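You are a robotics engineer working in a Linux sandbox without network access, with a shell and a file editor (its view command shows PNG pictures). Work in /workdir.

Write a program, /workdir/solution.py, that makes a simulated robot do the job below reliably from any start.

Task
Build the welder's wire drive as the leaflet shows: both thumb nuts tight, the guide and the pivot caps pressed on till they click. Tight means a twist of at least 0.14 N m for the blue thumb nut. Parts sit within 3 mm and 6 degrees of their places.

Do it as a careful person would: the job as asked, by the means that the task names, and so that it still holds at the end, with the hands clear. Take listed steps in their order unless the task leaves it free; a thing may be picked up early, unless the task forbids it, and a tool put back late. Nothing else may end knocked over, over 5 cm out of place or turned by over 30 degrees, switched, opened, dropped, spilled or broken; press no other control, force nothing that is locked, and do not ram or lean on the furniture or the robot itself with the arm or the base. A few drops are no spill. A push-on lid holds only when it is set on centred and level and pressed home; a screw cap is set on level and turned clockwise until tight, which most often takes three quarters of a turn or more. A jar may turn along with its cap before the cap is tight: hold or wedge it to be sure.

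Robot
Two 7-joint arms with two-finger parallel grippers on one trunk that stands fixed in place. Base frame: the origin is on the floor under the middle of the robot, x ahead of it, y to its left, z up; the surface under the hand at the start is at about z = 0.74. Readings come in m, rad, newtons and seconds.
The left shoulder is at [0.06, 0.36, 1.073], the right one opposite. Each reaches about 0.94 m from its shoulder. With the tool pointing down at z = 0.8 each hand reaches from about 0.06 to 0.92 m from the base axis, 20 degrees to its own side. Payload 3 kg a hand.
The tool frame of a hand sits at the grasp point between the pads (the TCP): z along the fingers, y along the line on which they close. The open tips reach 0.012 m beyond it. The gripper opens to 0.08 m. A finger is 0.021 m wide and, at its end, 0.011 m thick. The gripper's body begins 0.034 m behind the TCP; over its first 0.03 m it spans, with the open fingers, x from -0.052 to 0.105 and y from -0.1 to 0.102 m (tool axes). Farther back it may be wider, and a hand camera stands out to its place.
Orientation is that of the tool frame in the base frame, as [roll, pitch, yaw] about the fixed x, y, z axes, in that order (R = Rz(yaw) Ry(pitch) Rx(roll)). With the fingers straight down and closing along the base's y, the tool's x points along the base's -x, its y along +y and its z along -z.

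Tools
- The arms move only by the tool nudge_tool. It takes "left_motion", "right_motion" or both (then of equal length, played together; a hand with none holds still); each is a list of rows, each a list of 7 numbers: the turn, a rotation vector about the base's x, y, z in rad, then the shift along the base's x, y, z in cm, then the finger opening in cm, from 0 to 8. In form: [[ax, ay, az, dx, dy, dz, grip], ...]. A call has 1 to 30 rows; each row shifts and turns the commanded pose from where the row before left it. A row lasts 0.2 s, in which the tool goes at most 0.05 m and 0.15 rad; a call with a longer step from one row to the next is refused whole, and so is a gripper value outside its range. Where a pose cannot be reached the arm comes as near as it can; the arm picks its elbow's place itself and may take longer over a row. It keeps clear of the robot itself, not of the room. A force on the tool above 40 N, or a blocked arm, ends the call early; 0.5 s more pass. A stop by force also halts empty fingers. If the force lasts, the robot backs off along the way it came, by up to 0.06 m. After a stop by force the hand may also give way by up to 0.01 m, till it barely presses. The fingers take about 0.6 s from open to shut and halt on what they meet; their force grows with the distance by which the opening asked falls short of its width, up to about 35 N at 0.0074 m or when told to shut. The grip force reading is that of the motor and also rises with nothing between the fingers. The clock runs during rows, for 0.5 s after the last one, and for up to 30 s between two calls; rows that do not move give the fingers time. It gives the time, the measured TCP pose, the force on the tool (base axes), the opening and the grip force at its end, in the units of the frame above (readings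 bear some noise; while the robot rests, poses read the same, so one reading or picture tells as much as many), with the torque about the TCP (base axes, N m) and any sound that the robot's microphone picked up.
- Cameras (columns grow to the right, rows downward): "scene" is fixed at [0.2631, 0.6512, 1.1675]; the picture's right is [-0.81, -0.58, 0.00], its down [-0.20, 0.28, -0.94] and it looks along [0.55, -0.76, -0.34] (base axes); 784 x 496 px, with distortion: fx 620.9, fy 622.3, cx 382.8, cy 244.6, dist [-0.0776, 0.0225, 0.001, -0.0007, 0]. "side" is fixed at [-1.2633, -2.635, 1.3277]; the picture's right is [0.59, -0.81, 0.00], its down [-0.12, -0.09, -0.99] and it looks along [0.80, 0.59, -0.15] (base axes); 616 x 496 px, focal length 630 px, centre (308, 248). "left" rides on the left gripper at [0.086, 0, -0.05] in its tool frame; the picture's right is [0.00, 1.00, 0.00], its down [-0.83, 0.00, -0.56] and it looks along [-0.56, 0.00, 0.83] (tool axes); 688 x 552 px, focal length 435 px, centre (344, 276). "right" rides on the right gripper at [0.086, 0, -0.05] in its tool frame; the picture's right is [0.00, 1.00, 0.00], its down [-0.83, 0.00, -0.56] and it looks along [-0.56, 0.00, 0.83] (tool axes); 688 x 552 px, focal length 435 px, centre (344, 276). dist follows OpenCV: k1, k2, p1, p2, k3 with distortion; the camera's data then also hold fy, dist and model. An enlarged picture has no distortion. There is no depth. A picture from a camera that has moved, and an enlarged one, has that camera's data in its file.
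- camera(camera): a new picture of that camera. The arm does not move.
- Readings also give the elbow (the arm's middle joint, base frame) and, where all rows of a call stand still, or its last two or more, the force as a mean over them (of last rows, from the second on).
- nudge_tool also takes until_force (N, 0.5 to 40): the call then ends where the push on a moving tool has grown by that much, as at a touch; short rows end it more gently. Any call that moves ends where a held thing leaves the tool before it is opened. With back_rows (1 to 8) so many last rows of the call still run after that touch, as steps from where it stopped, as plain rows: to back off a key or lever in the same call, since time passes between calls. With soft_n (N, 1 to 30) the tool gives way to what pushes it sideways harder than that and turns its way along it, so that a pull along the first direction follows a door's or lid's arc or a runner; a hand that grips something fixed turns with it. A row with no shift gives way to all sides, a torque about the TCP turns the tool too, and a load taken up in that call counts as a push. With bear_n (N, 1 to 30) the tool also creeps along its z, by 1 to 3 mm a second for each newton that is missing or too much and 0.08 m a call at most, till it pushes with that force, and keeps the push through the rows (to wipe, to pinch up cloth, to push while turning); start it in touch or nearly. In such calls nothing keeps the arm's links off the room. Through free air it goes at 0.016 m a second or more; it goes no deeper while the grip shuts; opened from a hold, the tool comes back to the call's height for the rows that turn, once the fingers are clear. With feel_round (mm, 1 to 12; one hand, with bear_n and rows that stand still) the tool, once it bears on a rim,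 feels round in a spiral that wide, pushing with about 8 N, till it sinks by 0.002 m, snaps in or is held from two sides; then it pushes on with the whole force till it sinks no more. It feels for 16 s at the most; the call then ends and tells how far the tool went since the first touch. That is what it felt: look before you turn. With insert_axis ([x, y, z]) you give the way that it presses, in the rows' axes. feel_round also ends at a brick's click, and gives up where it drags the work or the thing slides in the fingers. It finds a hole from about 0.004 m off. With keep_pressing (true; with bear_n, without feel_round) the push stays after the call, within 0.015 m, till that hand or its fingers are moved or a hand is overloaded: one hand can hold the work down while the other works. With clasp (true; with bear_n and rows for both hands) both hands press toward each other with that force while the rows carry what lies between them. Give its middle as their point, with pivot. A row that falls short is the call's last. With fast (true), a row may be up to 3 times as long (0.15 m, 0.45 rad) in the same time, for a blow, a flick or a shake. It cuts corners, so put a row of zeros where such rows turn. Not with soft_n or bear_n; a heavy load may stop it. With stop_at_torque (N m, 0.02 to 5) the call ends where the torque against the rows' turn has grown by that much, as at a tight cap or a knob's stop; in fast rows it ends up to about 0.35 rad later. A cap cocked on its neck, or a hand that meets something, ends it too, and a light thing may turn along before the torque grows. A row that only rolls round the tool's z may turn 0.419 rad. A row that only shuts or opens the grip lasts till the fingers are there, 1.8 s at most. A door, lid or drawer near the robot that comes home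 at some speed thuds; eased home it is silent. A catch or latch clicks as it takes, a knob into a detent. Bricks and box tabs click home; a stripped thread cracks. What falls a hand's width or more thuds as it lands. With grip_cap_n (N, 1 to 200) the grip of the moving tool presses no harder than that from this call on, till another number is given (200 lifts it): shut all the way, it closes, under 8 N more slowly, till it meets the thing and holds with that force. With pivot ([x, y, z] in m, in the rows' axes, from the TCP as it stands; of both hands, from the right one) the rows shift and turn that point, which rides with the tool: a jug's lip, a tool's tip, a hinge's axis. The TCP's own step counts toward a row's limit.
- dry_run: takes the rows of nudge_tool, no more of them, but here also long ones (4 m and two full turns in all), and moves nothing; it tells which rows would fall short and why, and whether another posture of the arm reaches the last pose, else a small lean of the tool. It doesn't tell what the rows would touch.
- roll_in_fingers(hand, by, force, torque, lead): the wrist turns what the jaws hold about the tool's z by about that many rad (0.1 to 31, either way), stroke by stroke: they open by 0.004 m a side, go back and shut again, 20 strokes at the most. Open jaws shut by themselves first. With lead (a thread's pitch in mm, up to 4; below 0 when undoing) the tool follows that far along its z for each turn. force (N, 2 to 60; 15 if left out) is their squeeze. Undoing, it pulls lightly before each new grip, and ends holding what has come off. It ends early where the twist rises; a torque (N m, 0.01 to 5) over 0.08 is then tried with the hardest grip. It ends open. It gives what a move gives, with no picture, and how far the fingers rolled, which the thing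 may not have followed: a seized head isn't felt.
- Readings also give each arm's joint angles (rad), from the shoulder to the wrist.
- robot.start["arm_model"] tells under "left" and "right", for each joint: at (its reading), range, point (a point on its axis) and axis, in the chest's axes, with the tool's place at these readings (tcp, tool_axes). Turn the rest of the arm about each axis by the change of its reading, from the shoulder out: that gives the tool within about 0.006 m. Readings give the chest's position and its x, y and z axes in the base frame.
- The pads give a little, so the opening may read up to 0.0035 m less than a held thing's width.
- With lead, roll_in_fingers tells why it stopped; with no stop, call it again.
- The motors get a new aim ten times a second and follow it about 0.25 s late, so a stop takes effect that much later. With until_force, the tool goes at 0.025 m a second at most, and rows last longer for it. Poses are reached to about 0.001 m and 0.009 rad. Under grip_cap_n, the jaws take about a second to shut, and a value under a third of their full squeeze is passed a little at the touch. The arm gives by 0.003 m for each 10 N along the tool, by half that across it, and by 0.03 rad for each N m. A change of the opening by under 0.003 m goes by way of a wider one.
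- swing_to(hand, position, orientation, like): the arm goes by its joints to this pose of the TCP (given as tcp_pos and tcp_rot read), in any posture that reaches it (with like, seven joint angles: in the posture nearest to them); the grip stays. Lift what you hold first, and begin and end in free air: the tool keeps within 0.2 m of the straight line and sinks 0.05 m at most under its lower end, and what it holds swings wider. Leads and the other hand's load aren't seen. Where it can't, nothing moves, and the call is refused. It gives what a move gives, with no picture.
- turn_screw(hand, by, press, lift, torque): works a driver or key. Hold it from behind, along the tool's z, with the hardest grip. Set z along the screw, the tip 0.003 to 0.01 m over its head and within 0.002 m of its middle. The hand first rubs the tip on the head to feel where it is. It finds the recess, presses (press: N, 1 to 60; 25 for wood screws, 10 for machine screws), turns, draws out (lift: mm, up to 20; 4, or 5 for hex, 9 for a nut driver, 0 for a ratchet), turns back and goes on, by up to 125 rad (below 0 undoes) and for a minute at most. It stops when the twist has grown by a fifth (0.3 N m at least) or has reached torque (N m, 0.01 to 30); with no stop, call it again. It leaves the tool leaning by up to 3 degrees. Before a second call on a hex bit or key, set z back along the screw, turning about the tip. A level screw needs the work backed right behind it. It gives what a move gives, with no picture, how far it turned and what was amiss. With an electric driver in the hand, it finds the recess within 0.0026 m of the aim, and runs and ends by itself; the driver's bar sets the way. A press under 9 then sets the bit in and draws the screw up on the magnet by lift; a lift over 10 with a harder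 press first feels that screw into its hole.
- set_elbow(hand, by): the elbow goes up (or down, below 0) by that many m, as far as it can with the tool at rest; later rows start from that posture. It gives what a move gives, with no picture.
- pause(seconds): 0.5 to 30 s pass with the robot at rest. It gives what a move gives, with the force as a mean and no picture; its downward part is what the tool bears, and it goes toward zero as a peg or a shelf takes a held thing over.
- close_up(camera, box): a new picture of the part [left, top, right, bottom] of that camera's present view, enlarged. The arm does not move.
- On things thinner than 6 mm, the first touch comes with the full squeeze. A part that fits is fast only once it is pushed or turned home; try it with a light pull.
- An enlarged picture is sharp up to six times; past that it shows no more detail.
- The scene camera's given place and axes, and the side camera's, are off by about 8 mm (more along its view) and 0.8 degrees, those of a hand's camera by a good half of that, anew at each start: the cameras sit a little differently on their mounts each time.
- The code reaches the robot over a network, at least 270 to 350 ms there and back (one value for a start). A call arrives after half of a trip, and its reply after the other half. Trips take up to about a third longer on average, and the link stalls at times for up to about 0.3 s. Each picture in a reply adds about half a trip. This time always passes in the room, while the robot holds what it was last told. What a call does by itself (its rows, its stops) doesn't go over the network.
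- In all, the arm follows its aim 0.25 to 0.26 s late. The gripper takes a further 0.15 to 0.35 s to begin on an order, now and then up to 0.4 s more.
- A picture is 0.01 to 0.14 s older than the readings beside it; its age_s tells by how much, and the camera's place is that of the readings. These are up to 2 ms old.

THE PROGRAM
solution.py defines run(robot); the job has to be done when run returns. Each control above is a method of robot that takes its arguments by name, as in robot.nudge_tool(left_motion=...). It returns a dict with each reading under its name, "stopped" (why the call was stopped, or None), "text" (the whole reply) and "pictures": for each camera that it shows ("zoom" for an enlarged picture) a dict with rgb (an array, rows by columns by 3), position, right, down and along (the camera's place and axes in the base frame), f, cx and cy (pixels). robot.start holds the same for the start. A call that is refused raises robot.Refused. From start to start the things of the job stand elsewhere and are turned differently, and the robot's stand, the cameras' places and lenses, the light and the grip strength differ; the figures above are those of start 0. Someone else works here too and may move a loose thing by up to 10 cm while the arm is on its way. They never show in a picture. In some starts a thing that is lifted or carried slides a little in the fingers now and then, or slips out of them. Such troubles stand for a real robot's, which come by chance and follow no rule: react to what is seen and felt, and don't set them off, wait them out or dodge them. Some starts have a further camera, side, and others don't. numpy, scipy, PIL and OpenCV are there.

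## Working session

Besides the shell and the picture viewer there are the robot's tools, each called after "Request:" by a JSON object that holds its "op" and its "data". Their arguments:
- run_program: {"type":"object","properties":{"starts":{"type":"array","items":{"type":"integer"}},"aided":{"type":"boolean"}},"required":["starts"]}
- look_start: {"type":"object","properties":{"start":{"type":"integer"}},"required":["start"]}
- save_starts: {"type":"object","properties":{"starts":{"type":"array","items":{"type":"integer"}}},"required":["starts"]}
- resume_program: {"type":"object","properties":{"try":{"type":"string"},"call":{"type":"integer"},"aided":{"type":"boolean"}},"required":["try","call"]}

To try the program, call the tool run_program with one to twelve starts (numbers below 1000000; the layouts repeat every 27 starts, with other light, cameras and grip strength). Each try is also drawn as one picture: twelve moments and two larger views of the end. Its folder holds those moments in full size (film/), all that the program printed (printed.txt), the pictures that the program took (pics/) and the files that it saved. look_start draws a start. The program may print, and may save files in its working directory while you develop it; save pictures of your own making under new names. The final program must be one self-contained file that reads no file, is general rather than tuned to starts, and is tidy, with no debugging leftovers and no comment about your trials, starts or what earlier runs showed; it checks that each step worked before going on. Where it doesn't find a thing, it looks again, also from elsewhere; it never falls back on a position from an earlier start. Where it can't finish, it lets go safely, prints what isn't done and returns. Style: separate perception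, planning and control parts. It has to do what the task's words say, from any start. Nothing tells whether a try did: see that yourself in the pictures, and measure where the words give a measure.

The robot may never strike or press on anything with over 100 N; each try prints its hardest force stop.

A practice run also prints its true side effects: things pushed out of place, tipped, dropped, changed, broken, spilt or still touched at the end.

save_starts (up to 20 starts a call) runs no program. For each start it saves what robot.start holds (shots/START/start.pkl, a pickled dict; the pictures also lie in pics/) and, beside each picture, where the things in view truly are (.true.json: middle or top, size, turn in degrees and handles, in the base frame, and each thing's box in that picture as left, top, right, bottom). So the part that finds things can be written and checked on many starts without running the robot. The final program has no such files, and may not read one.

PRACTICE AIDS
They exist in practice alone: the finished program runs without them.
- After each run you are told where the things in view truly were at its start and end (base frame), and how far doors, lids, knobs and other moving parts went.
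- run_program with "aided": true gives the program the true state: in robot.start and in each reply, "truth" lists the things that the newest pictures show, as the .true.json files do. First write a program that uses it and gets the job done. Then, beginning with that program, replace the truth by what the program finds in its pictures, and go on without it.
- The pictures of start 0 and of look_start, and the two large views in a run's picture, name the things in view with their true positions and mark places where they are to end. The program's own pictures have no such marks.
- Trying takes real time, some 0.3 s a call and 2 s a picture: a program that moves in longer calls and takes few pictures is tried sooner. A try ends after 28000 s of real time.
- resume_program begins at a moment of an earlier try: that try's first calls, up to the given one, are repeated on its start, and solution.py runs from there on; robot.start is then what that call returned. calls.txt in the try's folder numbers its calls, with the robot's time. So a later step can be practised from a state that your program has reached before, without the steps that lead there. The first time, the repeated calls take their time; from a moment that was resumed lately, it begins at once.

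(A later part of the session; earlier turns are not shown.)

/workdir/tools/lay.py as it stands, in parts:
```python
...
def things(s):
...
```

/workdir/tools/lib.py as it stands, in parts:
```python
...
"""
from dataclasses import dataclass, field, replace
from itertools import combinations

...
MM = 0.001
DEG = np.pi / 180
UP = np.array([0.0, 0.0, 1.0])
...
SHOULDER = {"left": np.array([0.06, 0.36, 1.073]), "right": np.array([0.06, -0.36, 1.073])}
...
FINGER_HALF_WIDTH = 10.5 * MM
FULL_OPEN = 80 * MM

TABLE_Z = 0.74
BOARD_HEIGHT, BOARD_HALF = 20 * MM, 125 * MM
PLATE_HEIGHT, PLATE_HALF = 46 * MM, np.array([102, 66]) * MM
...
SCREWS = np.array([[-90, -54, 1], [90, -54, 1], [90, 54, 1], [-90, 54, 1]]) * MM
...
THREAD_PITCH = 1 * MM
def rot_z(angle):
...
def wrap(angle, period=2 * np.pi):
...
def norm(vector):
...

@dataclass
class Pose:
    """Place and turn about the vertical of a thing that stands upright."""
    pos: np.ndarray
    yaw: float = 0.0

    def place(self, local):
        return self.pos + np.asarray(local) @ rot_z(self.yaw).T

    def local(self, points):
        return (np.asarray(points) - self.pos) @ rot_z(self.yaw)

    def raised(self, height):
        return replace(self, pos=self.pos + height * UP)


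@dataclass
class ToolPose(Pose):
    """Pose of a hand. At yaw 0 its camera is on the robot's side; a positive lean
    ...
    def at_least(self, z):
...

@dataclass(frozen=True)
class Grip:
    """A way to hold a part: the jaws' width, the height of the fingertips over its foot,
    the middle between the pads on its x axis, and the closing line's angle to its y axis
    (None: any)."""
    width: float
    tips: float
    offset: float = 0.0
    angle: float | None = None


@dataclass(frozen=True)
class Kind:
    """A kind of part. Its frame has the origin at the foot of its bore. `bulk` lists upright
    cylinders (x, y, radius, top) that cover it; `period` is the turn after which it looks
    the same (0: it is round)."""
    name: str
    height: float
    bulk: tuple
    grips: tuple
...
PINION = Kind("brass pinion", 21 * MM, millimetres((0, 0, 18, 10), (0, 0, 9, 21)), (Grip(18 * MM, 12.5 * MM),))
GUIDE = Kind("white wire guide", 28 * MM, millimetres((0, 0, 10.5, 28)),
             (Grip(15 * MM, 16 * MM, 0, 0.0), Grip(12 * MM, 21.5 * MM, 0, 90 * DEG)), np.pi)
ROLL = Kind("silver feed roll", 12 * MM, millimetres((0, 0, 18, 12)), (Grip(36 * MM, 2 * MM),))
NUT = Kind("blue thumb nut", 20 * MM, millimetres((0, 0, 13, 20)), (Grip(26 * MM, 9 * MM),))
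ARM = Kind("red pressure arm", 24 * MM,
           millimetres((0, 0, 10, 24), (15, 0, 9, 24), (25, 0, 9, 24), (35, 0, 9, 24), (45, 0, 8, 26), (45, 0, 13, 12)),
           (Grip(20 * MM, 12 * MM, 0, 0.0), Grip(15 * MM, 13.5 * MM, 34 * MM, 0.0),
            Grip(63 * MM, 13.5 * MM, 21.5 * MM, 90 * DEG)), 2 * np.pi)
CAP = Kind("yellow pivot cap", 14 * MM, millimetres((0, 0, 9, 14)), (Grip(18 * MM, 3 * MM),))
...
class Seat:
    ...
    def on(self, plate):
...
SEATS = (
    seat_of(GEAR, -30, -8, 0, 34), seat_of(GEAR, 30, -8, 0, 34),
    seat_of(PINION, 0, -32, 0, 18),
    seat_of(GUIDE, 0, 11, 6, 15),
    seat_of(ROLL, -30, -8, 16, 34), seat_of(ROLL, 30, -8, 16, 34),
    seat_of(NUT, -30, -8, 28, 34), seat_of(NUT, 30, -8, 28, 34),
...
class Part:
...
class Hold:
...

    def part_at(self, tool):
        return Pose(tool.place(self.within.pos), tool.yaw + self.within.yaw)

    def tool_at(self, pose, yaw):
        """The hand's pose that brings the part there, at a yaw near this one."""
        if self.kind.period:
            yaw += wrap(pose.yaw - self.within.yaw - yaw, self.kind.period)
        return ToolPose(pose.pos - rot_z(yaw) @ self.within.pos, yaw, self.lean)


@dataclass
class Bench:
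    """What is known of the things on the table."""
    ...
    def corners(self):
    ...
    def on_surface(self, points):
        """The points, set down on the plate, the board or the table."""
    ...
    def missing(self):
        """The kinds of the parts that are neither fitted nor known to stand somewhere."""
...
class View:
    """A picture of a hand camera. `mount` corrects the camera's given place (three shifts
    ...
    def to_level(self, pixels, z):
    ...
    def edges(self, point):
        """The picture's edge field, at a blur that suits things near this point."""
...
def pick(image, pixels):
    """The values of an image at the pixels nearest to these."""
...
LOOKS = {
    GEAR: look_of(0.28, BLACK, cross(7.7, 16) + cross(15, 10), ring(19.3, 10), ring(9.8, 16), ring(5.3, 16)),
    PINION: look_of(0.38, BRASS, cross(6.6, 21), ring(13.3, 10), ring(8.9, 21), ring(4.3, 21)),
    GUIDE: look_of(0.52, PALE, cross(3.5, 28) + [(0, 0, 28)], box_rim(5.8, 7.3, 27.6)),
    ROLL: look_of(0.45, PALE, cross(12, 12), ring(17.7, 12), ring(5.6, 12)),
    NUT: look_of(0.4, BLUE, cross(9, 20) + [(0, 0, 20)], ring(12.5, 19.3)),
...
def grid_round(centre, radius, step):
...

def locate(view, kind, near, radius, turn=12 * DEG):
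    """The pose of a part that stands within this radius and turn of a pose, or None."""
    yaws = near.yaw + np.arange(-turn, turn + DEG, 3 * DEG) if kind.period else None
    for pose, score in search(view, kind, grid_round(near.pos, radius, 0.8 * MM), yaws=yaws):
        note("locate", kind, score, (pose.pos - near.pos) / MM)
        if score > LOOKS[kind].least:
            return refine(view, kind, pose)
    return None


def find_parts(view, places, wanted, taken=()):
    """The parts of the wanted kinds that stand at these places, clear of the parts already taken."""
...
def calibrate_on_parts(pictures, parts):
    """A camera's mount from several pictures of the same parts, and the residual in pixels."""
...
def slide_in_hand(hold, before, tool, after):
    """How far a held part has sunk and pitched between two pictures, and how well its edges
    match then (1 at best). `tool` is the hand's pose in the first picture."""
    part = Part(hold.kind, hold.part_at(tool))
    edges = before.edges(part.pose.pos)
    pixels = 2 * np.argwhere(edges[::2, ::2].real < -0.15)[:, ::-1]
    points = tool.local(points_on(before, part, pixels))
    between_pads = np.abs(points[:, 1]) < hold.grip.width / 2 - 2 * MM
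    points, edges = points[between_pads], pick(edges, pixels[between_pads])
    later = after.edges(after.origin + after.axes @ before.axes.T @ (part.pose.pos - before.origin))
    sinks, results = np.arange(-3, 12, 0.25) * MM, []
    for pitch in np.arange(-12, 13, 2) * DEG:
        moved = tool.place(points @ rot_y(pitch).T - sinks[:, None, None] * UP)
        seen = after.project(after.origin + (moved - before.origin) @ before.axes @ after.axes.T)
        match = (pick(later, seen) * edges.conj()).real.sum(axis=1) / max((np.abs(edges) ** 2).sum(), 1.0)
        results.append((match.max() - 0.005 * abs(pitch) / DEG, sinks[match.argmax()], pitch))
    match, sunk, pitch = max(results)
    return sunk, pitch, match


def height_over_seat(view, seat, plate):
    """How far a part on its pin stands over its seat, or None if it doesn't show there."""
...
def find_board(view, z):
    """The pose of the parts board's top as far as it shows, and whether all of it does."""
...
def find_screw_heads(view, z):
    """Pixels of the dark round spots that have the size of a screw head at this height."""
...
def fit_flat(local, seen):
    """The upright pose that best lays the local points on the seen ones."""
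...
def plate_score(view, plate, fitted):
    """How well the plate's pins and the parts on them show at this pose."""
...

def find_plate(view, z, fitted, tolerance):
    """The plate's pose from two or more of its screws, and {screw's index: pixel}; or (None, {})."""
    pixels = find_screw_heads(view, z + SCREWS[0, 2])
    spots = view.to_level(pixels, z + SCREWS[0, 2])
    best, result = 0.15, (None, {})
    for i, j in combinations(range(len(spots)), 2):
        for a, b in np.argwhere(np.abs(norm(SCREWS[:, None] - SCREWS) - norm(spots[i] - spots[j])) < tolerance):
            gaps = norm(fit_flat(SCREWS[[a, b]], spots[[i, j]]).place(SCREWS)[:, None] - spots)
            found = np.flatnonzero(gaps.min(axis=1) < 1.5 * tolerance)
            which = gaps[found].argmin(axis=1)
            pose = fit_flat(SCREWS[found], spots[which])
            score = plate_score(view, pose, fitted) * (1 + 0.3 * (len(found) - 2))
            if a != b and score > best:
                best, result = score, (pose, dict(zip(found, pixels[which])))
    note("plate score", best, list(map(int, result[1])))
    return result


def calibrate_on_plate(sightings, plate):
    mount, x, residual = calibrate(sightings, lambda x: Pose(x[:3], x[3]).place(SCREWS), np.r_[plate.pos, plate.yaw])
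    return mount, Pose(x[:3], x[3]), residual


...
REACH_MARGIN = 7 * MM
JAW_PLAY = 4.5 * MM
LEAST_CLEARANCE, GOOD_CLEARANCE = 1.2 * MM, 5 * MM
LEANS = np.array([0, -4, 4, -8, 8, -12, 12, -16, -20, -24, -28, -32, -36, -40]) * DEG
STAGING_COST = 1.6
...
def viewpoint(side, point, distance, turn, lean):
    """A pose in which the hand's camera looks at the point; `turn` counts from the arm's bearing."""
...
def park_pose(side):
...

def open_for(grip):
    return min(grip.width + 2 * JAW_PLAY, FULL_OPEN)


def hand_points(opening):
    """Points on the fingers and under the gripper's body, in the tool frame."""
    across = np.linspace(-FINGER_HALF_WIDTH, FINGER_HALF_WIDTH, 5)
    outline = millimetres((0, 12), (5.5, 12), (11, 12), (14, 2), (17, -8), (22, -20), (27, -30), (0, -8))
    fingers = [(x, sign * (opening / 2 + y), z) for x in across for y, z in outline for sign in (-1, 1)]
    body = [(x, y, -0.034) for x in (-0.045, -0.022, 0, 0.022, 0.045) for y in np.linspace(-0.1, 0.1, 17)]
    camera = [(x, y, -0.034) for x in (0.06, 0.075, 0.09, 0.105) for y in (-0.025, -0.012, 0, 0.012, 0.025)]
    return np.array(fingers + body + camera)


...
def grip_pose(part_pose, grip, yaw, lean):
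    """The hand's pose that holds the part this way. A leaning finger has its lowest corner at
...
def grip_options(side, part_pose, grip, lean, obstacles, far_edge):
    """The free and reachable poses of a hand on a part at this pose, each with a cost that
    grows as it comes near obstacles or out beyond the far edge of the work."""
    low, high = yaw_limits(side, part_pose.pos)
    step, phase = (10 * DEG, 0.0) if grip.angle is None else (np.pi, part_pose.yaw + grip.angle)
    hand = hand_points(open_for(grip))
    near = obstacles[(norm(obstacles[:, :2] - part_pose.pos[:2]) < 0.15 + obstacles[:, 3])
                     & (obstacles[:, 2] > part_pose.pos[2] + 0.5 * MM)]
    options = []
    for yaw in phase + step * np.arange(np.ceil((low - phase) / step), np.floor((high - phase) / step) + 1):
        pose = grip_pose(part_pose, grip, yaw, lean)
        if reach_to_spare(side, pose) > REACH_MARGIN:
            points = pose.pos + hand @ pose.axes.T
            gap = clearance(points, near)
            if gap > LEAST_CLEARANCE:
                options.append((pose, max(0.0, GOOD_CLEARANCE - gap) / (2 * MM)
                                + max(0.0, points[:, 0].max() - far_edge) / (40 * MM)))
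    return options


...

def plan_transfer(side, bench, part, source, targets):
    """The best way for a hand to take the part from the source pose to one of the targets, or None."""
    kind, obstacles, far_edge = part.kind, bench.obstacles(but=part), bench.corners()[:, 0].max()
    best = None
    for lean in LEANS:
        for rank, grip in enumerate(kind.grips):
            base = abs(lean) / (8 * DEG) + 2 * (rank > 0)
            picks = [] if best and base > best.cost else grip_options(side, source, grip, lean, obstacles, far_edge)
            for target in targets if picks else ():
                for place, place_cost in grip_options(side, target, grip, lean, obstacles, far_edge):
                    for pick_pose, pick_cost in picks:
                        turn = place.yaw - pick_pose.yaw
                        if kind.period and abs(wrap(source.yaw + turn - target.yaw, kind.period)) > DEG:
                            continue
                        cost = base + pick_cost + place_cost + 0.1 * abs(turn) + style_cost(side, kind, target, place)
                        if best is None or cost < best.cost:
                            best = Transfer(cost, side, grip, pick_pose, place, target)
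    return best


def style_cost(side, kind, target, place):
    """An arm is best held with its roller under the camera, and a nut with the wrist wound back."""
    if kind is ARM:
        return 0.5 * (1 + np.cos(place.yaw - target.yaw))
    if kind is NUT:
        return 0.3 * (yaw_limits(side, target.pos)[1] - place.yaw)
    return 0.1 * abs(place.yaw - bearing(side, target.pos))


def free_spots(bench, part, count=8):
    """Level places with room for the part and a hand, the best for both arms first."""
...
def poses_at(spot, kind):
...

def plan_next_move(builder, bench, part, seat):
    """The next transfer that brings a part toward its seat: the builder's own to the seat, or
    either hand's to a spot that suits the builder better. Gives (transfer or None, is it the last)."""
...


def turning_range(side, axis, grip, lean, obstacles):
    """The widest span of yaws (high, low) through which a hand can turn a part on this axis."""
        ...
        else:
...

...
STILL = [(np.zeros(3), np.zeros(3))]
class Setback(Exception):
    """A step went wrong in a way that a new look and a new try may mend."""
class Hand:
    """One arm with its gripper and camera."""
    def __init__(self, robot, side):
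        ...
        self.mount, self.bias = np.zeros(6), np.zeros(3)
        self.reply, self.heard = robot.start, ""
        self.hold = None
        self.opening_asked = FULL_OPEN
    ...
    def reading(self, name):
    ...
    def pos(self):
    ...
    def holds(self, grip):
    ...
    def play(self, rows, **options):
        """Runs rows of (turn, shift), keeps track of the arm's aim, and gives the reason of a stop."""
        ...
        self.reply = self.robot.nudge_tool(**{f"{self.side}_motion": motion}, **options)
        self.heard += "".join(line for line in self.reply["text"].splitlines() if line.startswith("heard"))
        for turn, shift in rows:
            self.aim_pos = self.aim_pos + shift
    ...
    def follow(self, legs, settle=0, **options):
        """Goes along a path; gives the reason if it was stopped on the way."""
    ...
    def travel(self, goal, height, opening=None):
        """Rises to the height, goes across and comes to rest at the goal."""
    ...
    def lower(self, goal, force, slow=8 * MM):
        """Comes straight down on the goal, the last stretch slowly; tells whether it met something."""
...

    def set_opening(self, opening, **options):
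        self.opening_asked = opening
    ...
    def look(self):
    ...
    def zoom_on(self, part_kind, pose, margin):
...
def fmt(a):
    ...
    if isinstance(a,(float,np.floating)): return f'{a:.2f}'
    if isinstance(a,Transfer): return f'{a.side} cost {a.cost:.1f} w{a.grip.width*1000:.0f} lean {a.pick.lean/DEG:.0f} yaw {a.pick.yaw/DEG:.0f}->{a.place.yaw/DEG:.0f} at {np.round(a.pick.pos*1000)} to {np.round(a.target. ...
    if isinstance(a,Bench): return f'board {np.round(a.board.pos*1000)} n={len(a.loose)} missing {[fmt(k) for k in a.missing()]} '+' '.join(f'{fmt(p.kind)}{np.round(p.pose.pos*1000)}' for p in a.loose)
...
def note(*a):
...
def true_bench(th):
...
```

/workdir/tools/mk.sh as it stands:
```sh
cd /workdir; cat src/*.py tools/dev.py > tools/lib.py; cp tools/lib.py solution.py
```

```bash
cd /workdir && cp -r src old/src_012 && python3 - <<'EOF'
def sub(p,a,b):
    s=open(p).read(); assert s.count(a)==1,(p,a,s.count(a)); open(p,'w').write(s.replace(a,b))
def between(p,a,b,new):
    s=open(p).read(); i=s.index(a); j=s.index(b,i) if b else len(s); open(p,'w').write(s[:i]+new+s[j:])
A,B,C,D='src/a_model.py','src/b_perception.py','src/c_plan.py','src/d_control.py'
between(A,'@dataclass(frozen=True)\nclass Grip','@dataclass(frozen=True)\nclass Kind','''@dataclass(frozen=True)
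class Grip:
    """A way to hold a part: the jaws' width, the height of the fingertips over its foot,
    the middle between the pads on its x axis, and the closing line's angle to its y axis
    (None: any). Jaws on `flat` faces square the part up, so they may come down `askew`."""
    width: float
    tips: float
    offset: float = 0.0
    angle: float | None = None
    flat: bool = False
    askew: float = 0.0

    @property
    def opening(self):
        span = (self.width + 2 * FINGER_HALF_WIDTH * abs(np.sin(self.askew))) / np.cos(self.askew)
        return min(span + 2 * JAW_PLAY, FULL_OPEN)


''')
sub(A,'FULL_OPEN = 80 * MM\n','FULL_OPEN = 80 * MM\nJAW_PLAY = 4.5 * MM\n')
sub(A,'(Grip(15 * MM, 16 * MM, 0, 0.0), Grip(12 * MM, 21.5 * MM, 0, 90 * DEG))','(Grip(15 * MM, 16 * MM, 0, 0.0, True), Grip(12 * MM, 21.5 * MM, 0, 90 * DEG, True))')
sub(A,'''Grip(15 * MM, 13.5 * MM, 34 * MM, 0.0),
            Grip(63 * MM, 13.5 * MM, 21.5 * MM, 90 * DEG)), 2 * np.pi)''','''Grip(63 * MM, 13.5 * MM, 21.5 * MM, 90 * DEG),
            *(Grip(15 * MM, 13.5 * MM, 33 * MM, 0.0, True, askew * DEG) for askew in (0, -15, 15, -30, 30))), 2 * np.pi)''')
between(A,'@dataclass\nclass Hold','    def part_at','''@dataclass
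class Hold:
    """How a part sits in a hand: its pose in the hand's level frame, and the hand's pose when it took it."""
    kind: Kind
    grip: Grip
    within: Pose
    taken_at: ToolPose

    @classmethod
    def of(cls, part, grip, tool):
        """The hold that comes about when the jaws close on a standing part and centre it."""
        middle = tool.local(part.pose.place([grip.offset, 0, 0])) * [1, 0, 1]
        yaw = part.pose.yaw - tool.yaw
        if grip.flat:
            yaw -= wrap(yaw + grip.angle, np.pi)
        return cls(part.kind, grip, Pose(middle - grip.offset * rot_z(yaw)[:, 0], yaw), tool)

''')
sub(A,'yaw, self.lean)\n\n\n@dataclass\nclass Bench','yaw, self.taken_at.lean)\n\n\n@dataclass\nclass Bench')
# perception
sub(B,'''def locate(view, kind, near, radius, turn=12 * DEG):
    """The pose of a part that stands within this radius and turn of a pose, or None."""''','''def locate(view, kind, near, radius, turn=12 * DEG, strictness=1.0):
    """The pose of a part that stands within this radius and turn of a pose, or None."""''')
sub(B,'if score > LOOKS[kind].least:\n            return refine','if score > strictness * LOOKS[kind].least:\n            return refine')
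sub(B,'''    pixels = 2 * np.argwhere(edges[::2, ::2].real < -0.15)[:, ::-1]
''','''    pixels = np.argwhere(edges[::2, ::4].real < -0.15)[:, ::-1] * [4, 2]
''')
between(B,'def find_plate','def calibrate_on_plate','''def plate_poses(view, z, tolerance):
    """The poses of the plate that lay two or more of its screws on dark spots, each with {screw's index: pixel}."""
    pixels = find_screw_heads(view, z + SCREWS[0, 2])
    spots = view.to_level(pixels, z + SCREWS[0, 2])
    for i, j in combinations(range(len(spots)), 2):
        for a, b in permutations(range(len(SCREWS)), 2):
            if abs(norm(SCREWS[a] - SCREWS[b]) - norm(spots[i] - spots[j])) < tolerance:
                gaps = norm(fit_flat(SCREWS[[a, b]], spots[[i, j]]).place(SCREWS)[:, None] - spots)
                found = np.flatnonzero(gaps.min(axis=1) < 1.5 * tolerance)
                which = gaps[found].argmin(axis=1)
                yield fit_flat(SCREWS[found], spots[which]), dict(zip(found, pixels[which]))


def plate_shift(one, other):
    return norm(one.place(SCREWS) - other.place(SCREWS)).max()


def find_plate(view, z, fitted, tolerance, near=None):
    """The plate's pose and the pixels of its screws, or (None, {}). A pose close to the one
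    that it is known to be `near` needs no further proof."""
    best, result = 0.15, (None, {})
    for pose, screws in plate_poses(view, z, tolerance):
        if near and plate_shift(pose, near) < 4 * tolerance:
            score = len(screws)
        else:
            score = plate_score(view, pose, fitted) * (1 + 0.3 * (len(screws) - 2))
        if score > best:
            best, result = score, (pose, screws)
    note("plate score", best, list(map(int, result[1])))
    return result


''')
sub(A,'from itertools import combinations','from itertools import combinations, permutations')
# planning
sub(C,'JAW_PLAY = 4.5 * MM\n','')
between(C,'def open_for','def hand_points','')
s=open(C).read().replace('open_for(grip)','grip.opening'); open(C,'w').write(s)
sub(C,'part_pose.yaw + grip.angle)','part_pose.yaw + grip.angle + grip.askew)')
between(C,'def plan_transfer','def style_cost','''def plan_transfer(side, bench, part, source, target, exact, limit=np.inf):
    """The best way, cheaper than the limit, for a hand to take the part from the source pose to the
    target; or None. Only grips that don't turn the part are `exact` enough for a seat."""
    kind, obstacles, far_edge = part.kind, bench.obstacles(but=part), bench.corners()[:, 0].max()
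    best = None
    for lean, (rank, grip) in product(LEANS, enumerate(kind.grips)):
        base = abs(lean) / (8 * DEG) + 2 * (rank > 0) + abs(grip.askew) / (15 * DEG)
        if base > limit or (exact and grip.askew):
            continue
        picks = grip_options(side, source, grip, lean, obstacles, far_edge)
        places = grip_options(side, target, replace(grip, askew=0.0), lean, obstacles, far_edge) if picks else []
        for (pick_pose, pick_cost), (place, place_cost) in product(picks, places):
            turn = place.yaw - pick_pose.yaw
            if not kind.period or abs(wrap(source.yaw + grip.askew + turn - target.yaw, kind.period)) < DEG:
                cost = base + pick_cost + place_cost + 0.1 * abs(turn) + style_cost(side, kind, target, place)
                if cost < limit:
                    best, limit = Transfer(cost, part, side, grip, pick_pose, place, target, exact), cost
    return best


''')
sub(A,'combinations, permutations','combinations, permutations, product')
between(C,'@dataclass\nclass Transfer','def plan_transfer','''@dataclass
class Transfer:
    """How a hand takes a part from one pose to another, which may be its seat."""
    cost: float
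    part: Part
    side: str
    grip: Grip
    pick: ToolPose
    place: ToolPose
    target: Pose
    to_seat: bool


''')
between(C,'def plan_next_move','def turning_range','''def plan_next_move(builder, bench, seat):
    """The next transfer that brings a part toward this seat: the builder's own to the seat, or
    either hand's to a spot that suits the builder better. None if there is no way."""
    goal, parts = seat.on(bench.plate), [part for part in bench.loose if part.kind is seat.kind]
    best, least = None, np.inf
    for part in parts:
        best = plan_transfer(builder, bench, part, part.pose, goal, True, least) or best
        least = best.cost if best else least
    for part in parts if least > STAGING_COST else ():
        for rank, spot in enumerate(free_spots(bench, part)):
            for pose in poses_at(spot, part.kind) if rank < 3 or best is None else ():
                cost = STAGING_COST + 0.2 * rank
                onward = plan_transfer(builder, bench, part, pose, goal, True, least - cost)
                for side in SHOULDER if onward else ():
                    staging = plan_transfer(side, bench, part, part.pose, pose, False, (least - cost - onward.cost) / 0.4)
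                    if staging:
                        best, least = staging, cost + onward.cost + 0.4 * staging.cost
    return best


''')
# control
sub(D,'self.reply, self.heard = robot.start, ""\n        self.hold = None','self.reply, self.clicked = robot.start, False\n        self.hold = self.last_seen = None')
sub(D,'''        self.heard += "".join(line for line in self.reply["text"].splitlines() if line.startswith("heard"))
''','''        heard = " ".join(line for line in self.reply["text"].splitlines() if line.startswith("heard"))
        for sound in re.findall("snap|click|pop", heard):
            self.clicked = sound != "pop"
''')
sub(A,'from dataclasses','import re\nfrom dataclasses')
sub(D,'''    def set_opening''','''    def lift(self, height, force):
        """Goes straight up, gently; tells whether something held it back."""
        return bool(self.follow([(replace(self.pose, pos=self.aim_pos + height * UP), 4 * MM)], until_force=force))

    def set_opening''')
EOF
cat > src/e_job.py <<'EOF'


# ======================================================================================
# The job
# ======================================================================================

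# Viewpoints as (distance, turn from the arm's bearing, lean).
PLATE_VIEWS = ((0.28, 0, 0), (0.21, 80, 0), (0.24, -50, 0), (0.20, -115, -10), (0.27, -180, -30), (0.22, -180, -5))
BOARD_VIEWS = ((0.34, 0, -12), (0.23, -70, 0), (0.23, 85, 0), (0.26, 175, -25))
SEARCH_POINTS = ((0.72, 0.26), (0.72, 0.08), (0.72, 0.42), (0.62, 0.2), (0.82, 0.2))
NUT_TORQUE = 0.22
SEATED = 2.5 * MM
MOST_TRIES = 14


class Job:
    def __init__(self, robot):
        self.robot = robot
        self.hands = {side: Hand(robot, side) for side in SHOULDER}
        self.builder = self.helper = self.bench = None

    @property
    def travel_z(self):
        return (self.bench.plate.pos[2] if self.bench else TABLE_Z + PLATE_HEIGHT) + 96 * MM

    def go(self, hand, pose, opening=None):
        """Takes a hand over a pose, once the other one is out of its way."""
        for other in self.hands.values():
            if other is not hand and norm(other.pos - park_pose(other.side).pos) > 0.03:
                other.travel(park_pose(other.side), self.travel_z)
        hand.travel(pose.at_least(self.travel_z), self.travel_z, opening)

    def view_of(self, hand, point, distance, turn, lean):
        self.go(hand, viewpoint(hand.side, point, distance, turn * DEG, lean * DEG))
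        return hand.look()

    def views_round(self, sides):
        """Pictures of the table from one place after another."""
        for x, y in SEARCH_POINTS:
            for side in sides:
                point = np.array([x, y * np.sign(SHOULDER[side][1]), TABLE_Z])
                yield self.view_of(self.hands[side], point, 0.38, 0, -10)

    def first_views(self, sides):
        for side in sides:
            yield View(self.robot.start["pictures"][side], self.hands[side].mount)
        yield from self.views_round(sides)

    # ---- finding things

    def survey_plate(self):
        """Finds the plate, and calibrates the camera of the hand that is nearer to it."""
        z = TABLE_Z + PLATE_HEIGHT
        for view in self.first_views(("left", "right")):
            plate, _ = find_plate(view, z, [], 9 * MM)
            if plate is None:
                continue
            self.builder, self.helper = sorted(self.hands.values(), key=lambda hand: norm(SHOULDER[hand.side] - plate.pos))
            sightings = []
            for place in PLATE_VIEWS:
                view = self.view_of(self.builder, plate.pos, *place)
                seen, screws = find_plate(view, z, [], 12 * MM)
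                if seen and norm(seen.pos - plate.pos) > 25 * MM:
                    plate, sightings = seen, []
                sightings += [(view.picture, screws)] * bool(seen)
            if len(sightings) >= 4:
                mount, plate, residual = calibrate_on_plate(sightings, plate)
                note("calibrated", mount[:3] / MM, mount[3:] / DEG, plate.pos / MM, plate.yaw / DEG, residual)
                if residual < 0.6:
                    self.builder.mount, self.bench = mount, Bench(plate)
                    return
        raise Setback("the drive plate wasn't found")

    def survey_board(self):
        """Finds the board with its parts, and calibrates the helper's camera on them."""
        z, bench = self.bench.table_z + BOARD_HEIGHT, self.bench
        for view in self.first_views((self.helper.side, self.builder.side)):
            board, _ = find_board(view, z)
            for _ in range(3 if board else 0):
                view = self.view_of(self.helper, board.pos, *BOARD_VIEWS[0])
                bench.board, whole = find_board(view, z)
                board = bench.board or board
                if whole:
                    parts = find_parts(view, grid_round(board.pos, 0.17, 1.2 * MM), bench.missing())
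                    views = [view] + [self.view_of(self.helper, board.pos, *place) for place in BOARD_VIEWS[1:]]
                    mount, residual = calibrate_on_parts([view.picture for view in views], parts)
                    note("calibrated", mount[:3] / MM, mount[3:] / DEG, len(parts), residual)
                    if residual < 0.8:
                        self.helper.mount = mount
                        for view in views[::3]:
                            self.take_stock(View(view.picture, mount))
                        return
        raise Setback("the parts board wasn't found")

    def take_stock(self, view):
        """Adds the missing parts that this picture shows to the known ones."""
        bench = self.bench
        board, whole = find_board(view, bench.board.pos[2])
        if whole:
            bench.board = board
        places = bench.on_surface(grid_round(bench.corners().mean(axis=0), 0.38, 1.2 * MM))
        fitted = [Part(seat.kind, seat.on(bench.plate)) for seat in bench.fitted]
        bench.loose += find_parts(view, places, bench.missing(), bench.loose + fitted)
        note("stock", bench)

    def search_parts(self):
        """Looks the table over afresh, till all the parts that aren't fitted are found."""
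        bench = self.bench
        bench.loose = []
        views = chain((self.view_of(self.helper, bench.board.pos, 0.38, *place[1:]) for place in BOARD_VIEWS[:2]),
                      (self.view_of(self.builder, bench.plate.pos, 0.32, *place[1:]) for place in PLATE_VIEWS[:4]),
                      self.views_round([self.builder.side]), self.views_round([self.helper.side]))
        for view in views:
            self.take_stock(view)
            if not bench.missing():
                return

    def follow_plate(self):
        """Measures the plate again from where the builder is, or else from elsewhere."""
        bench, hand = self.bench, self.builder
        for place in (None, *PLATE_VIEWS):
            view = self.view_of(hand, bench.plate.pos, place[0] + 0.04, *place[1:]) if place else hand.look()
            plate, screws = find_plate(view, bench.plate.pos[2], bench.fitted, 1.5 * MM, bench.plate)
            if plate and (plate_shift(plate, bench.plate) < 6 * MM or len(screws) > 2):
                note("plate", (plate.pos - bench.plate.pos) / MM, wrap(plate.yaw - bench.plate.yaw) / DEG)
                bench.plate = plate
                return
        raise Setback("the drive plate isn't where it was")

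    def look_for(self, hand, part, strictness):
        """The part's pose as the hand over it sees it; a setback if it has moved."""
        kind, known = part.kind, part.pose
        seen = locate(hand.zoom_on(kind, known, 16 * MM), kind, known, 12 * MM, strictness=strictness)
        if seen is None:
            self.bench.loose.remove(part)
            raise Setback(f"the {kind.name} isn't where it was")
        if norm(seen.pos - known.pos) > 4 * MM or abs(seen.yaw - known.yaw) > 6 * DEG:
            part.pose = seen
            raise Setback(f"the {kind.name} has moved")
        return seen

    # ---- taking and setting down

    def take(self, plan):
        """Grips a part as planned, after a look from above and another from close by."""
        hand, part, grip = self.hands[plan.side], plan.part, plan.grip
        self.go(hand, plan.pick, grip.opening)
        seen = self.look_for(hand, part, 0.9)
        goal = grip_pose(seen, grip, plan.pick.yaw + seen.yaw - part.pose.yaw, plan.pick.lean)
        part.pose = seen
        hand.travel(goal.raised(GUIDE.height + 10 * MM - grip.tips), hand.pos[2])
        close = self.look_for(hand, part, 0.5)
        note("close", hand.pose.local(close.pos) / MM - hand.pose.local(seen.pos) / MM, (close.yaw - seen.yaw) / DEG)
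        self.bench.loose.remove(part)
        if hand.lower(goal, force=5, slow=0):
            raise Setback(f"the fingers met something beside the {part.kind.name}")
        hand.set_opening(0.0)
        if not hand.holds(grip):
            hand.set_opening(grip.opening)
            raise Setback(f"the {part.kind.name} wasn't gripped well")
        view = hand.zoom_on(part.kind, seen, 10 * MM)
        hand.hold, hand.last_seen, hand.clicked = Hold.of(part, grip, hand.pose), (view, hand.pose), False
        note("hold", hand.hold.within.pos / MM, hand.hold.within.yaw / DEG)

    def check_hold(self, hand):
        """Looks at the held part again, and allows for how far it has slid in the fingers."""
        hold = hand.hold
        if not hand.holds(hold.grip):
            raise Setback(f"the {hold.kind.name} has left the fingers")
        view = hand.zoom_on(hold.kind, hold.part_at(hand.pose), 10 * MM)
        sunk, pitch, match = slide_in_hand(hold, *hand.last_seen, view)
        note("slide", sunk / MM, pitch / DEG, match)
        if abs(sunk) > 0.6 * MM:
            hold.within, hand.last_seen = hold.within.raised(-sunk), (view, hand.pose)
        if match < 0.25 or abs(pitch) > 5 * DEG:
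            raise Setback(f"the {hold.kind.name} has turned in the fingers")

    def let_go(self, hand):
        hand.set_opening(replace(hand.hold.grip, askew=0.0).opening)
        hand.hold = None
        hand.travel(hand.pose.at_least(self.travel_z), self.travel_z)

    def set_down(self, hand, goal):
        """Lowers the held part till it stands, and lets go of it."""
        hold = hand.hold
        hand.lower(goal.raised(-3 * MM), force=3, slow=12 * MM)
        pose = hold.part_at(hand.pose)
        note("set down", (hand.pos - goal.pos) / MM)
        self.bench.loose.append(Part(hold.kind, replace(pose, pos=self.bench.on_surface(pose.pos))))
        self.let_go(hand)

    def stage(self, plan):
        """Sets a part down where the builder can take it better."""
        hand = self.hands[plan.side]
        self.take(plan)
        self.go(hand, hand.hold.tool_at(plan.target, plan.place.yaw))
        self.check_hold(hand)
        self.set_down(hand, hand.hold.tool_at(plan.target, plan.place.yaw))

    def empty_hands(self):
        """Puts what a hand still holds back where it was taken from."""
        for hand in self.hands.values():
            if hand.hold and hand.opening > 6 * MM:
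                if hand.pos[2] < self.travel_z - 20 * MM and hand.lift(40 * MM, force=10):
                    self.bench.loose.append(Part(hand.hold.kind, hand.hold.part_at(hand.pose)))
                    self.let_go(hand)
                else:
                    self.go(hand, hand.hold.taken_at)
                    self.set_down(hand, hand.hold.taken_at)
            hand.hold = None

    # ---- fitting

    def height(self, seat):
        """How far the held part is over its seat."""
        return self.builder.hold.part_at(self.builder.pose).pos[2] - seat.on(self.bench.plate).pos[2]

    def fit(self, seat, plan):
        hand, bench = self.builder, self.bench
        self.take(plan)
        self.go(hand, hand.hold.tool_at(plan.target, plan.place.yaw))
        self.follow_plate()
        if norm(seat.on(bench.plate).pos - plan.target.pos) > 8 * MM:
            raise Setback("the drive plate has moved")
        goal = hand.hold.tool_at(seat.on(bench.plate), plan.place.yaw)
        if norm(hand.pos - goal.at_least(self.travel_z).pos) > 10 * MM:
            self.go(hand, goal)
        self.check_hold(hand)
        if seat.kind is NUT:
            self.screw_on(seat, goal.yaw)
        else:
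            self.slide_on(seat, goal.yaw)
        if seat.kind in (GUIDE, CAP):
            self.press_home(seat)
        self.let_go(hand)
        self.check_seat(seat)
        bench.fitted.append(seat)

    def check_seat(self, seat):
        """Sees that a part stays on its seat without the hand."""
        hand, bench = self.builder, self.bench
        heights = []
        for place in (None, None, *PLATE_VIEWS[1:3]):
            if place:
                self.go(hand, viewpoint(hand.side, seat.on(bench.plate).pos, 0.2, place[1] * DEG, 0.0))
            elif heights:
                self.follow_plate()
            height = height_over_seat(hand.zoom_on(seat.kind, seat.on(bench.plate), 15 * MM), seat, bench.plate)
            note("SEEN", seat.kind, height and height / MM)
            if height is not None and height < 3.2 * MM:
                return
            heights.append(height)
        if heights[-1] is not None:
            bench.loose.append(Part(seat.kind, seat.on(bench.plate).raised(heights[-1])))
        raise Setback(f"the {seat} isn't on its seat")

    def slide_on(self, seat, yaw):
        """Lowers the held part over its pin. It feels for the pin, or turns the part past what it rests on."""
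        hand, kind, target = self.builder, seat.kind, seat.on(self.bench.plate)
        deep_enough = seat.pin_top - seat.z - 2.5 * MM if kind in (GUIDE, CAP) else SEATED
        for attempt in range(8):
            hand.lower(hand.hold.tool_at(target, yaw).raised(-3 * MM), force=6)
            if not hand.holds(hand.hold.grip) or (attempt in (1, 4) and self.height(seat) > deep_enough):
                self.check_hold(hand)
            height = self.height(seat)
            note("height", height / MM, "off", (hand.hold.part_at(hand.pose).pos - seat.on(self.bench.plate).pos)[:2] / MM)
            if height < deep_enough or hand.clicked:
                return
            if kind is PINION and height < 13 * MM:
                yaw += 8 * DEG
                hand.lift(5 * MM, force=15)
            elif kind is ARM and height < 17 * MM:
                on_stop_pin = height < 9.5 * MM
                target.yaw += 3 * DEG * np.sign(seat.x) * (1 if on_stop_pin else -1)
                hand.lift(5 * MM, force=15)
            else:
                hand.play(STILL * 5, bear_n=10, feel_round=3 + attempt // 2, insert_axis=[0, 0, -1])
                note("height", self.height(seat) / MM, "off", (hand.hold.part_at(hand.pose).pos - seat.on(self.bench.plate).pos)[:2] / MM)
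                if self.height(seat) < deep_enough or hand.clicked:
                    return
                if self.height(seat) < height - 2 * MM:
                    target.pos[:2] = hand.hold.part_at(hand.pose).pos[:2]
                else:
                    hand.lift(6 * MM, force=15)
        raise Setback(f"the {seat} won't go down")

    def press_home(self, seat):
        """Presses harder and harder till the part clicks; without a click it has to stand a light pull."""
        hand = self.builder
        for force in (16, 24, 32):
            if not hand.clicked:
                hand.follow([(hand.pose.raised(-self.height(seat) - 12 * MM), 1.6 * MM)], until_force=force)
                note("pressed", self.height(seat) / MM)
        if not hand.clicked and not (self.height(seat) < SEATED and self.stands_a_pull()):
            raise Setback(f"the {seat} won't click")

    def stands_a_pull(self):
        hand = self.builder
        return hand.follow([(hand.pose.raised(5 * MM), 0.3 * MM)], until_force=3) and hand.holds(hand.hold.grip)

    def screw_on(self, seat, yaw):
        """Turns the held nut down its stud, stroke by stroke, and tightens it."""
        hand, axis = self.builder, seat.on(self.bench.plate)
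        grip, lean, thread = hand.hold.grip, hand.hold.taken_at.lean, seat.pin_top - seat.z
        hand.lower(hand.hold.tool_at(axis, yaw).raised(thread - 5 * MM), force=3)
        note("height", self.height(seat) / MM, "off", (hand.hold.part_at(hand.pose).pos - axis.pos)[:2] / MM)
        high, low = turning_range(hand.side, axis, grip, lean, self.bench.obstacles())
        note("range", high / DEG, low / DEG)
        turned = 0.0
        while turned * THREAD_PITCH / (2 * np.pi) < 1.7 * thread:
            if not hand.holds(grip):
                raise Setback("the thumb nut has left the fingers")
            start = hand.pose
            stopped = hand.twist(low - start.yaw, 0.3, stop_at_torque=0.15, bear_n=3)
            turned += max(start.yaw - hand.pose.yaw, 0.3)
            note("turned", turned / DEG, self.height(seat) / MM, "off", (hand.pos - axis.pos)[:2] / MM)
            if stopped and self.tighten():
                if turned * THREAD_PITCH / (2 * np.pi) > 0.5 * thread:
                    return
                break
            strain = 0.15 * MM * np.array(hand.reading("contact_force"))
            axis.pos[:2] += 0.6 * (hand.hold.part_at(hand.pose).pos + strain - axis.pos)[:2]
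            nut = axis.raised(max(0.0, thread - turned * THREAD_PITCH / (2 * np.pi)))
            self.grip_anew(nut, high)
        self.unscrew(axis, turned, high, low)
        raise Setback(f"the {seat} won't screw down")

    def grip_anew(self, nut, yaw):
        """Opens the fingers, swings the hand round the nut to this yaw and grips it again."""
        hand, hold = self.builder, self.builder.hold
        hand.set_opening(hold.grip.opening)
        hand.follow([(grip_pose(nut, hold.grip, yaw, hold.taken_at.lean), 5 * MM)], turn_step=0.135 if hold.taken_at.lean > DEG else 0.135)
        hand.set_opening(0.0)
        hold.within = Hold.of(Part(NUT, nut), hold.grip, hand.pose).within

    def tighten(self):
        """Twists the nut slowly; tells whether it stands the full torque twice over."""
        hand = self.builder
        for _ in range(2):
            stopped = hand.twist(-0.2, 0.02, stop_at_torque=NUT_TORQUE)
            note("torque", hand.reading("moment")[2])
            if not stopped:
                return False
        return True

    def unscrew(self, axis, angle, high, low):
        hand = self.builder
        for _ in range(int(np.ceil(min(angle, 4 * np.pi) / (high - low))) + 1):
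            self.grip_anew(hand.hold.part_at(hand.pose), low)
            hand.twist(high - low, 0.3, stop_at_torque=0.5)

    # ---- the whole job

    def build(self, seat):
        """Brings a part to its seat; after a setback it looks again and starts anew."""
        bench, trouble = self.bench, None
        for _ in range(MOST_TRIES):
            try:
                self.empty_hands()
                if bench.missing():
                    self.search_parts()
                plan = plan_next_move(self.builder.side, bench, seat)
                note("PLAN", seat.kind, plan)
                if plan is None:
                    break
                if plan.to_seat:
                    return self.fit(seat, plan)
                self.stage(plan)
            except Setback as setback:
                note("SETBACK", setback)
                trouble = setback
        raise Setback(trouble or f"no hand can take a {seat.kind.name}")

    def stand_clear(self):
        self.empty_hands()
        for hand in self.hands.values():
            hand.travel(park_pose(hand.side), self.travel_z)


def run(robot):
    job = Job(robot)
    try:
        job.survey_plate()
        job.survey_board()
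        for seat in SEATS:
            job.build(seat)
    except Setback as setback:
        print("Stopped:", setback)
    job.stand_clear()
    for seat in SEATS:
        if not job.bench or seat not in job.bench.fitted:
            print("Not done:", seat)
EOF
python3 - <<'EOF'
def sub(p,a,b):
    s=open(p).read(); assert s.count(a)==1,(p,a,s.count(a)); open(p,'w').write(s.replace(a,b))
A,B,C,D,E='src/a_model.py','src/b_perception.py','src/c_plan.py','src/d_control.py','src/e_job.py'
sub(A,'import combinations','import chain, combinations')
sub(E,', turn_step=0.135 if hold.taken_at.lean > DEG else 0.135)',')')
sub(D,'''    def set_opening''','''    def twist(self, angle, step, **options):
        """Turns the held nut about the vertical, following its thread; gives the reason of a stop."""
        count = int(np.clip(np.ceil(abs(angle) / step), 1, 30))
        return self.play([(UP * angle / count, UP * THREAD_PITCH * angle / (2 * np.pi * count))] * count, **options)

    def set_opening''')
sub('tools/dev.py',"w{a.grip.width*1000:.0f} lean","w{a.grip.width*1000:.0f} askew {a.grip.askew/DEG:.0f} seat {a.to_seat} lean")
EOF
cat > tools/plansim.py <<'EOF'
import os,sys,time; os.environ['NO_NOTES']='1'; sys.path.insert(0,'tools')
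from lib import *
from lay import things
for s in map(int,sys.argv[1:]):
    b=true_bench(things(s)); out=[]; t=time.time()
    for seat in SEATS:
        o=fmt(seat.kind)
        for _ in range(3):
            plan=plan_next_move('left',b,seat)
            if plan is None: o+=' NONE'; part=[p for p in b.loose if p.kind is seat.kind][0]; break
            part=plan.part; g=plan.grip
            extra=plan.cost-abs(plan.pick.lean)/8/DEG-2*(g is not seat.kind.grips[0])-abs(g.askew)/15/DEG
            o+=f" {plan.side[0]}{plan.pick.lean/DEG:.0f}"+(f"w{g.width/MM:.0f}" if g is not seat.kind.grips[0] else '')+(f"a{g.askew/DEG:.0f}" if g.askew else '')+'!'*int(extra>1.5)+'T'*int(plan.target.pos[2]<0.75)
            if plan.to_seat: break
            part.pose=plan.target
        if seat.kind is NUT and plan: h,l=turning_range('left',seat.on(b.plate),plan.grip,plan.pick.lean,b.obstacles()); o+=f'({(h-l)/DEG:.0f})'
        b.loose.remove(part); b.fitted.append(seat); out.append(o)
    print(s,f'{time.time()-t:.0f}s',', '.join(out),flush=True)
EOF
sh tools/mk.sh; (python3 tools/plansim.py 0 3 4 5 14 18 > /tmp/p1.txt 2>&1 & python3 tools/plansim.py 22 25 26 6 16 17 20 > /tmp/p2.txt 2>&1; wait); cat /tmp/p1.txt /tmp/p2.txt
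```

```text
0 34s gear l4, gear r-20T l0, pinion l4, guide r0 l0, roll l12, roll r0 l0, nut l8(295), nut r-4 l0(295), arm r-20w63T l0, arm r-36w15a15T l0, cap r0 l0, cap r0 l0
3 41s gear l0, gear l0, pinion l0, guide l0, roll l4, roll r0 l0, nut l0(295), nut r0 l0(295), arm r8w63! l0!, arm l-28w63! l0, cap r0 l0, cap r4 l0
4 24s gear l0, gear l0, pinion l0, guide r12 l0, roll l0, roll r0 l0, nut l0(295), nut l0(295), arm r4w15 l0, arm l-32w63 l0, cap l4, cap r0 l0
5 24s gear l4, gear l4, pinion l0, guide r-24 l0, roll l0, roll l4, nut l0(295), nut l4(295), arm r0 l0, arm r-40w63 l0, cap l0, cap r0 l0
14 12s gear l0, gear l-4, pinion l0, guide r0 l0, roll l0, roll l0, nut l0(295), nut l0(295), arm r0 l0, arm l-32w63! l0, cap l0, cap l4
18 17s gear l0, gear l0, pinion l0, guide l8, roll r0 l0, roll r0 l0, nut r0 l0(295), nut r0 l0(295), arm r8! l0, arm r8w63 l0, cap l0, cap r0 l0
22 42s gear l-4, gear l0, pinion l0, guide l0, roll l0, roll r0 l0, nut l4(295), nut r0 l0(295), arm r12w63 l0!, arm r-28w63 l-40w63!, cap r0 l0, cap r0 l8
25 22s gear l0, gear l0, pinion l0, guide r0 l0, roll l8, roll r0 l0, nut l8(295), nut r0 l0(295), arm r12w63 l0, arm r-32w63 l0, cap l12, cap r0 l0
26 29s gear l0, gear l8, pinion l4, guide r4 l0, roll l0, roll l-16, nut l4(295), nut r0 l8(100), arm r8 l0, arm r-32w63 l-16!, cap l0, cap r0 l12
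6 13s gear l0, gear l8, pinion l4, guide r0 l0, roll r0 l0, roll r0 l0, nut r0 l0(295), nut r0 l0(295), arm r0 l4!, arm r8! l0, cap r0 l4, cap r0 l0
16 26s gear l4, gear l0!, pinion l8, guide l0, roll l0, roll r0 l0, nut l-4(135), nut r0 l0(295), arm r12w63 l0, arm l-20w63 l0, cap r0 l0, cap r0 l0
17 21s gear l0, gear l8, pinion l0, guide r0 l0, roll l0, roll r0 l0, nut l4(295), nut r0 l0(295), arm r-20 l0, arm r8w63 l4, cap r0 l0, cap r0 l4
20 28s gear l-4, gear l12, pinion l0, guide r4w12 l0, roll r0 l0, roll r0 l0, nut r0 l0(295), nut r0 l0(295), arm r12 l0!, arm r-20w63! l4!, cap r0 l0, cap r0 l4
```

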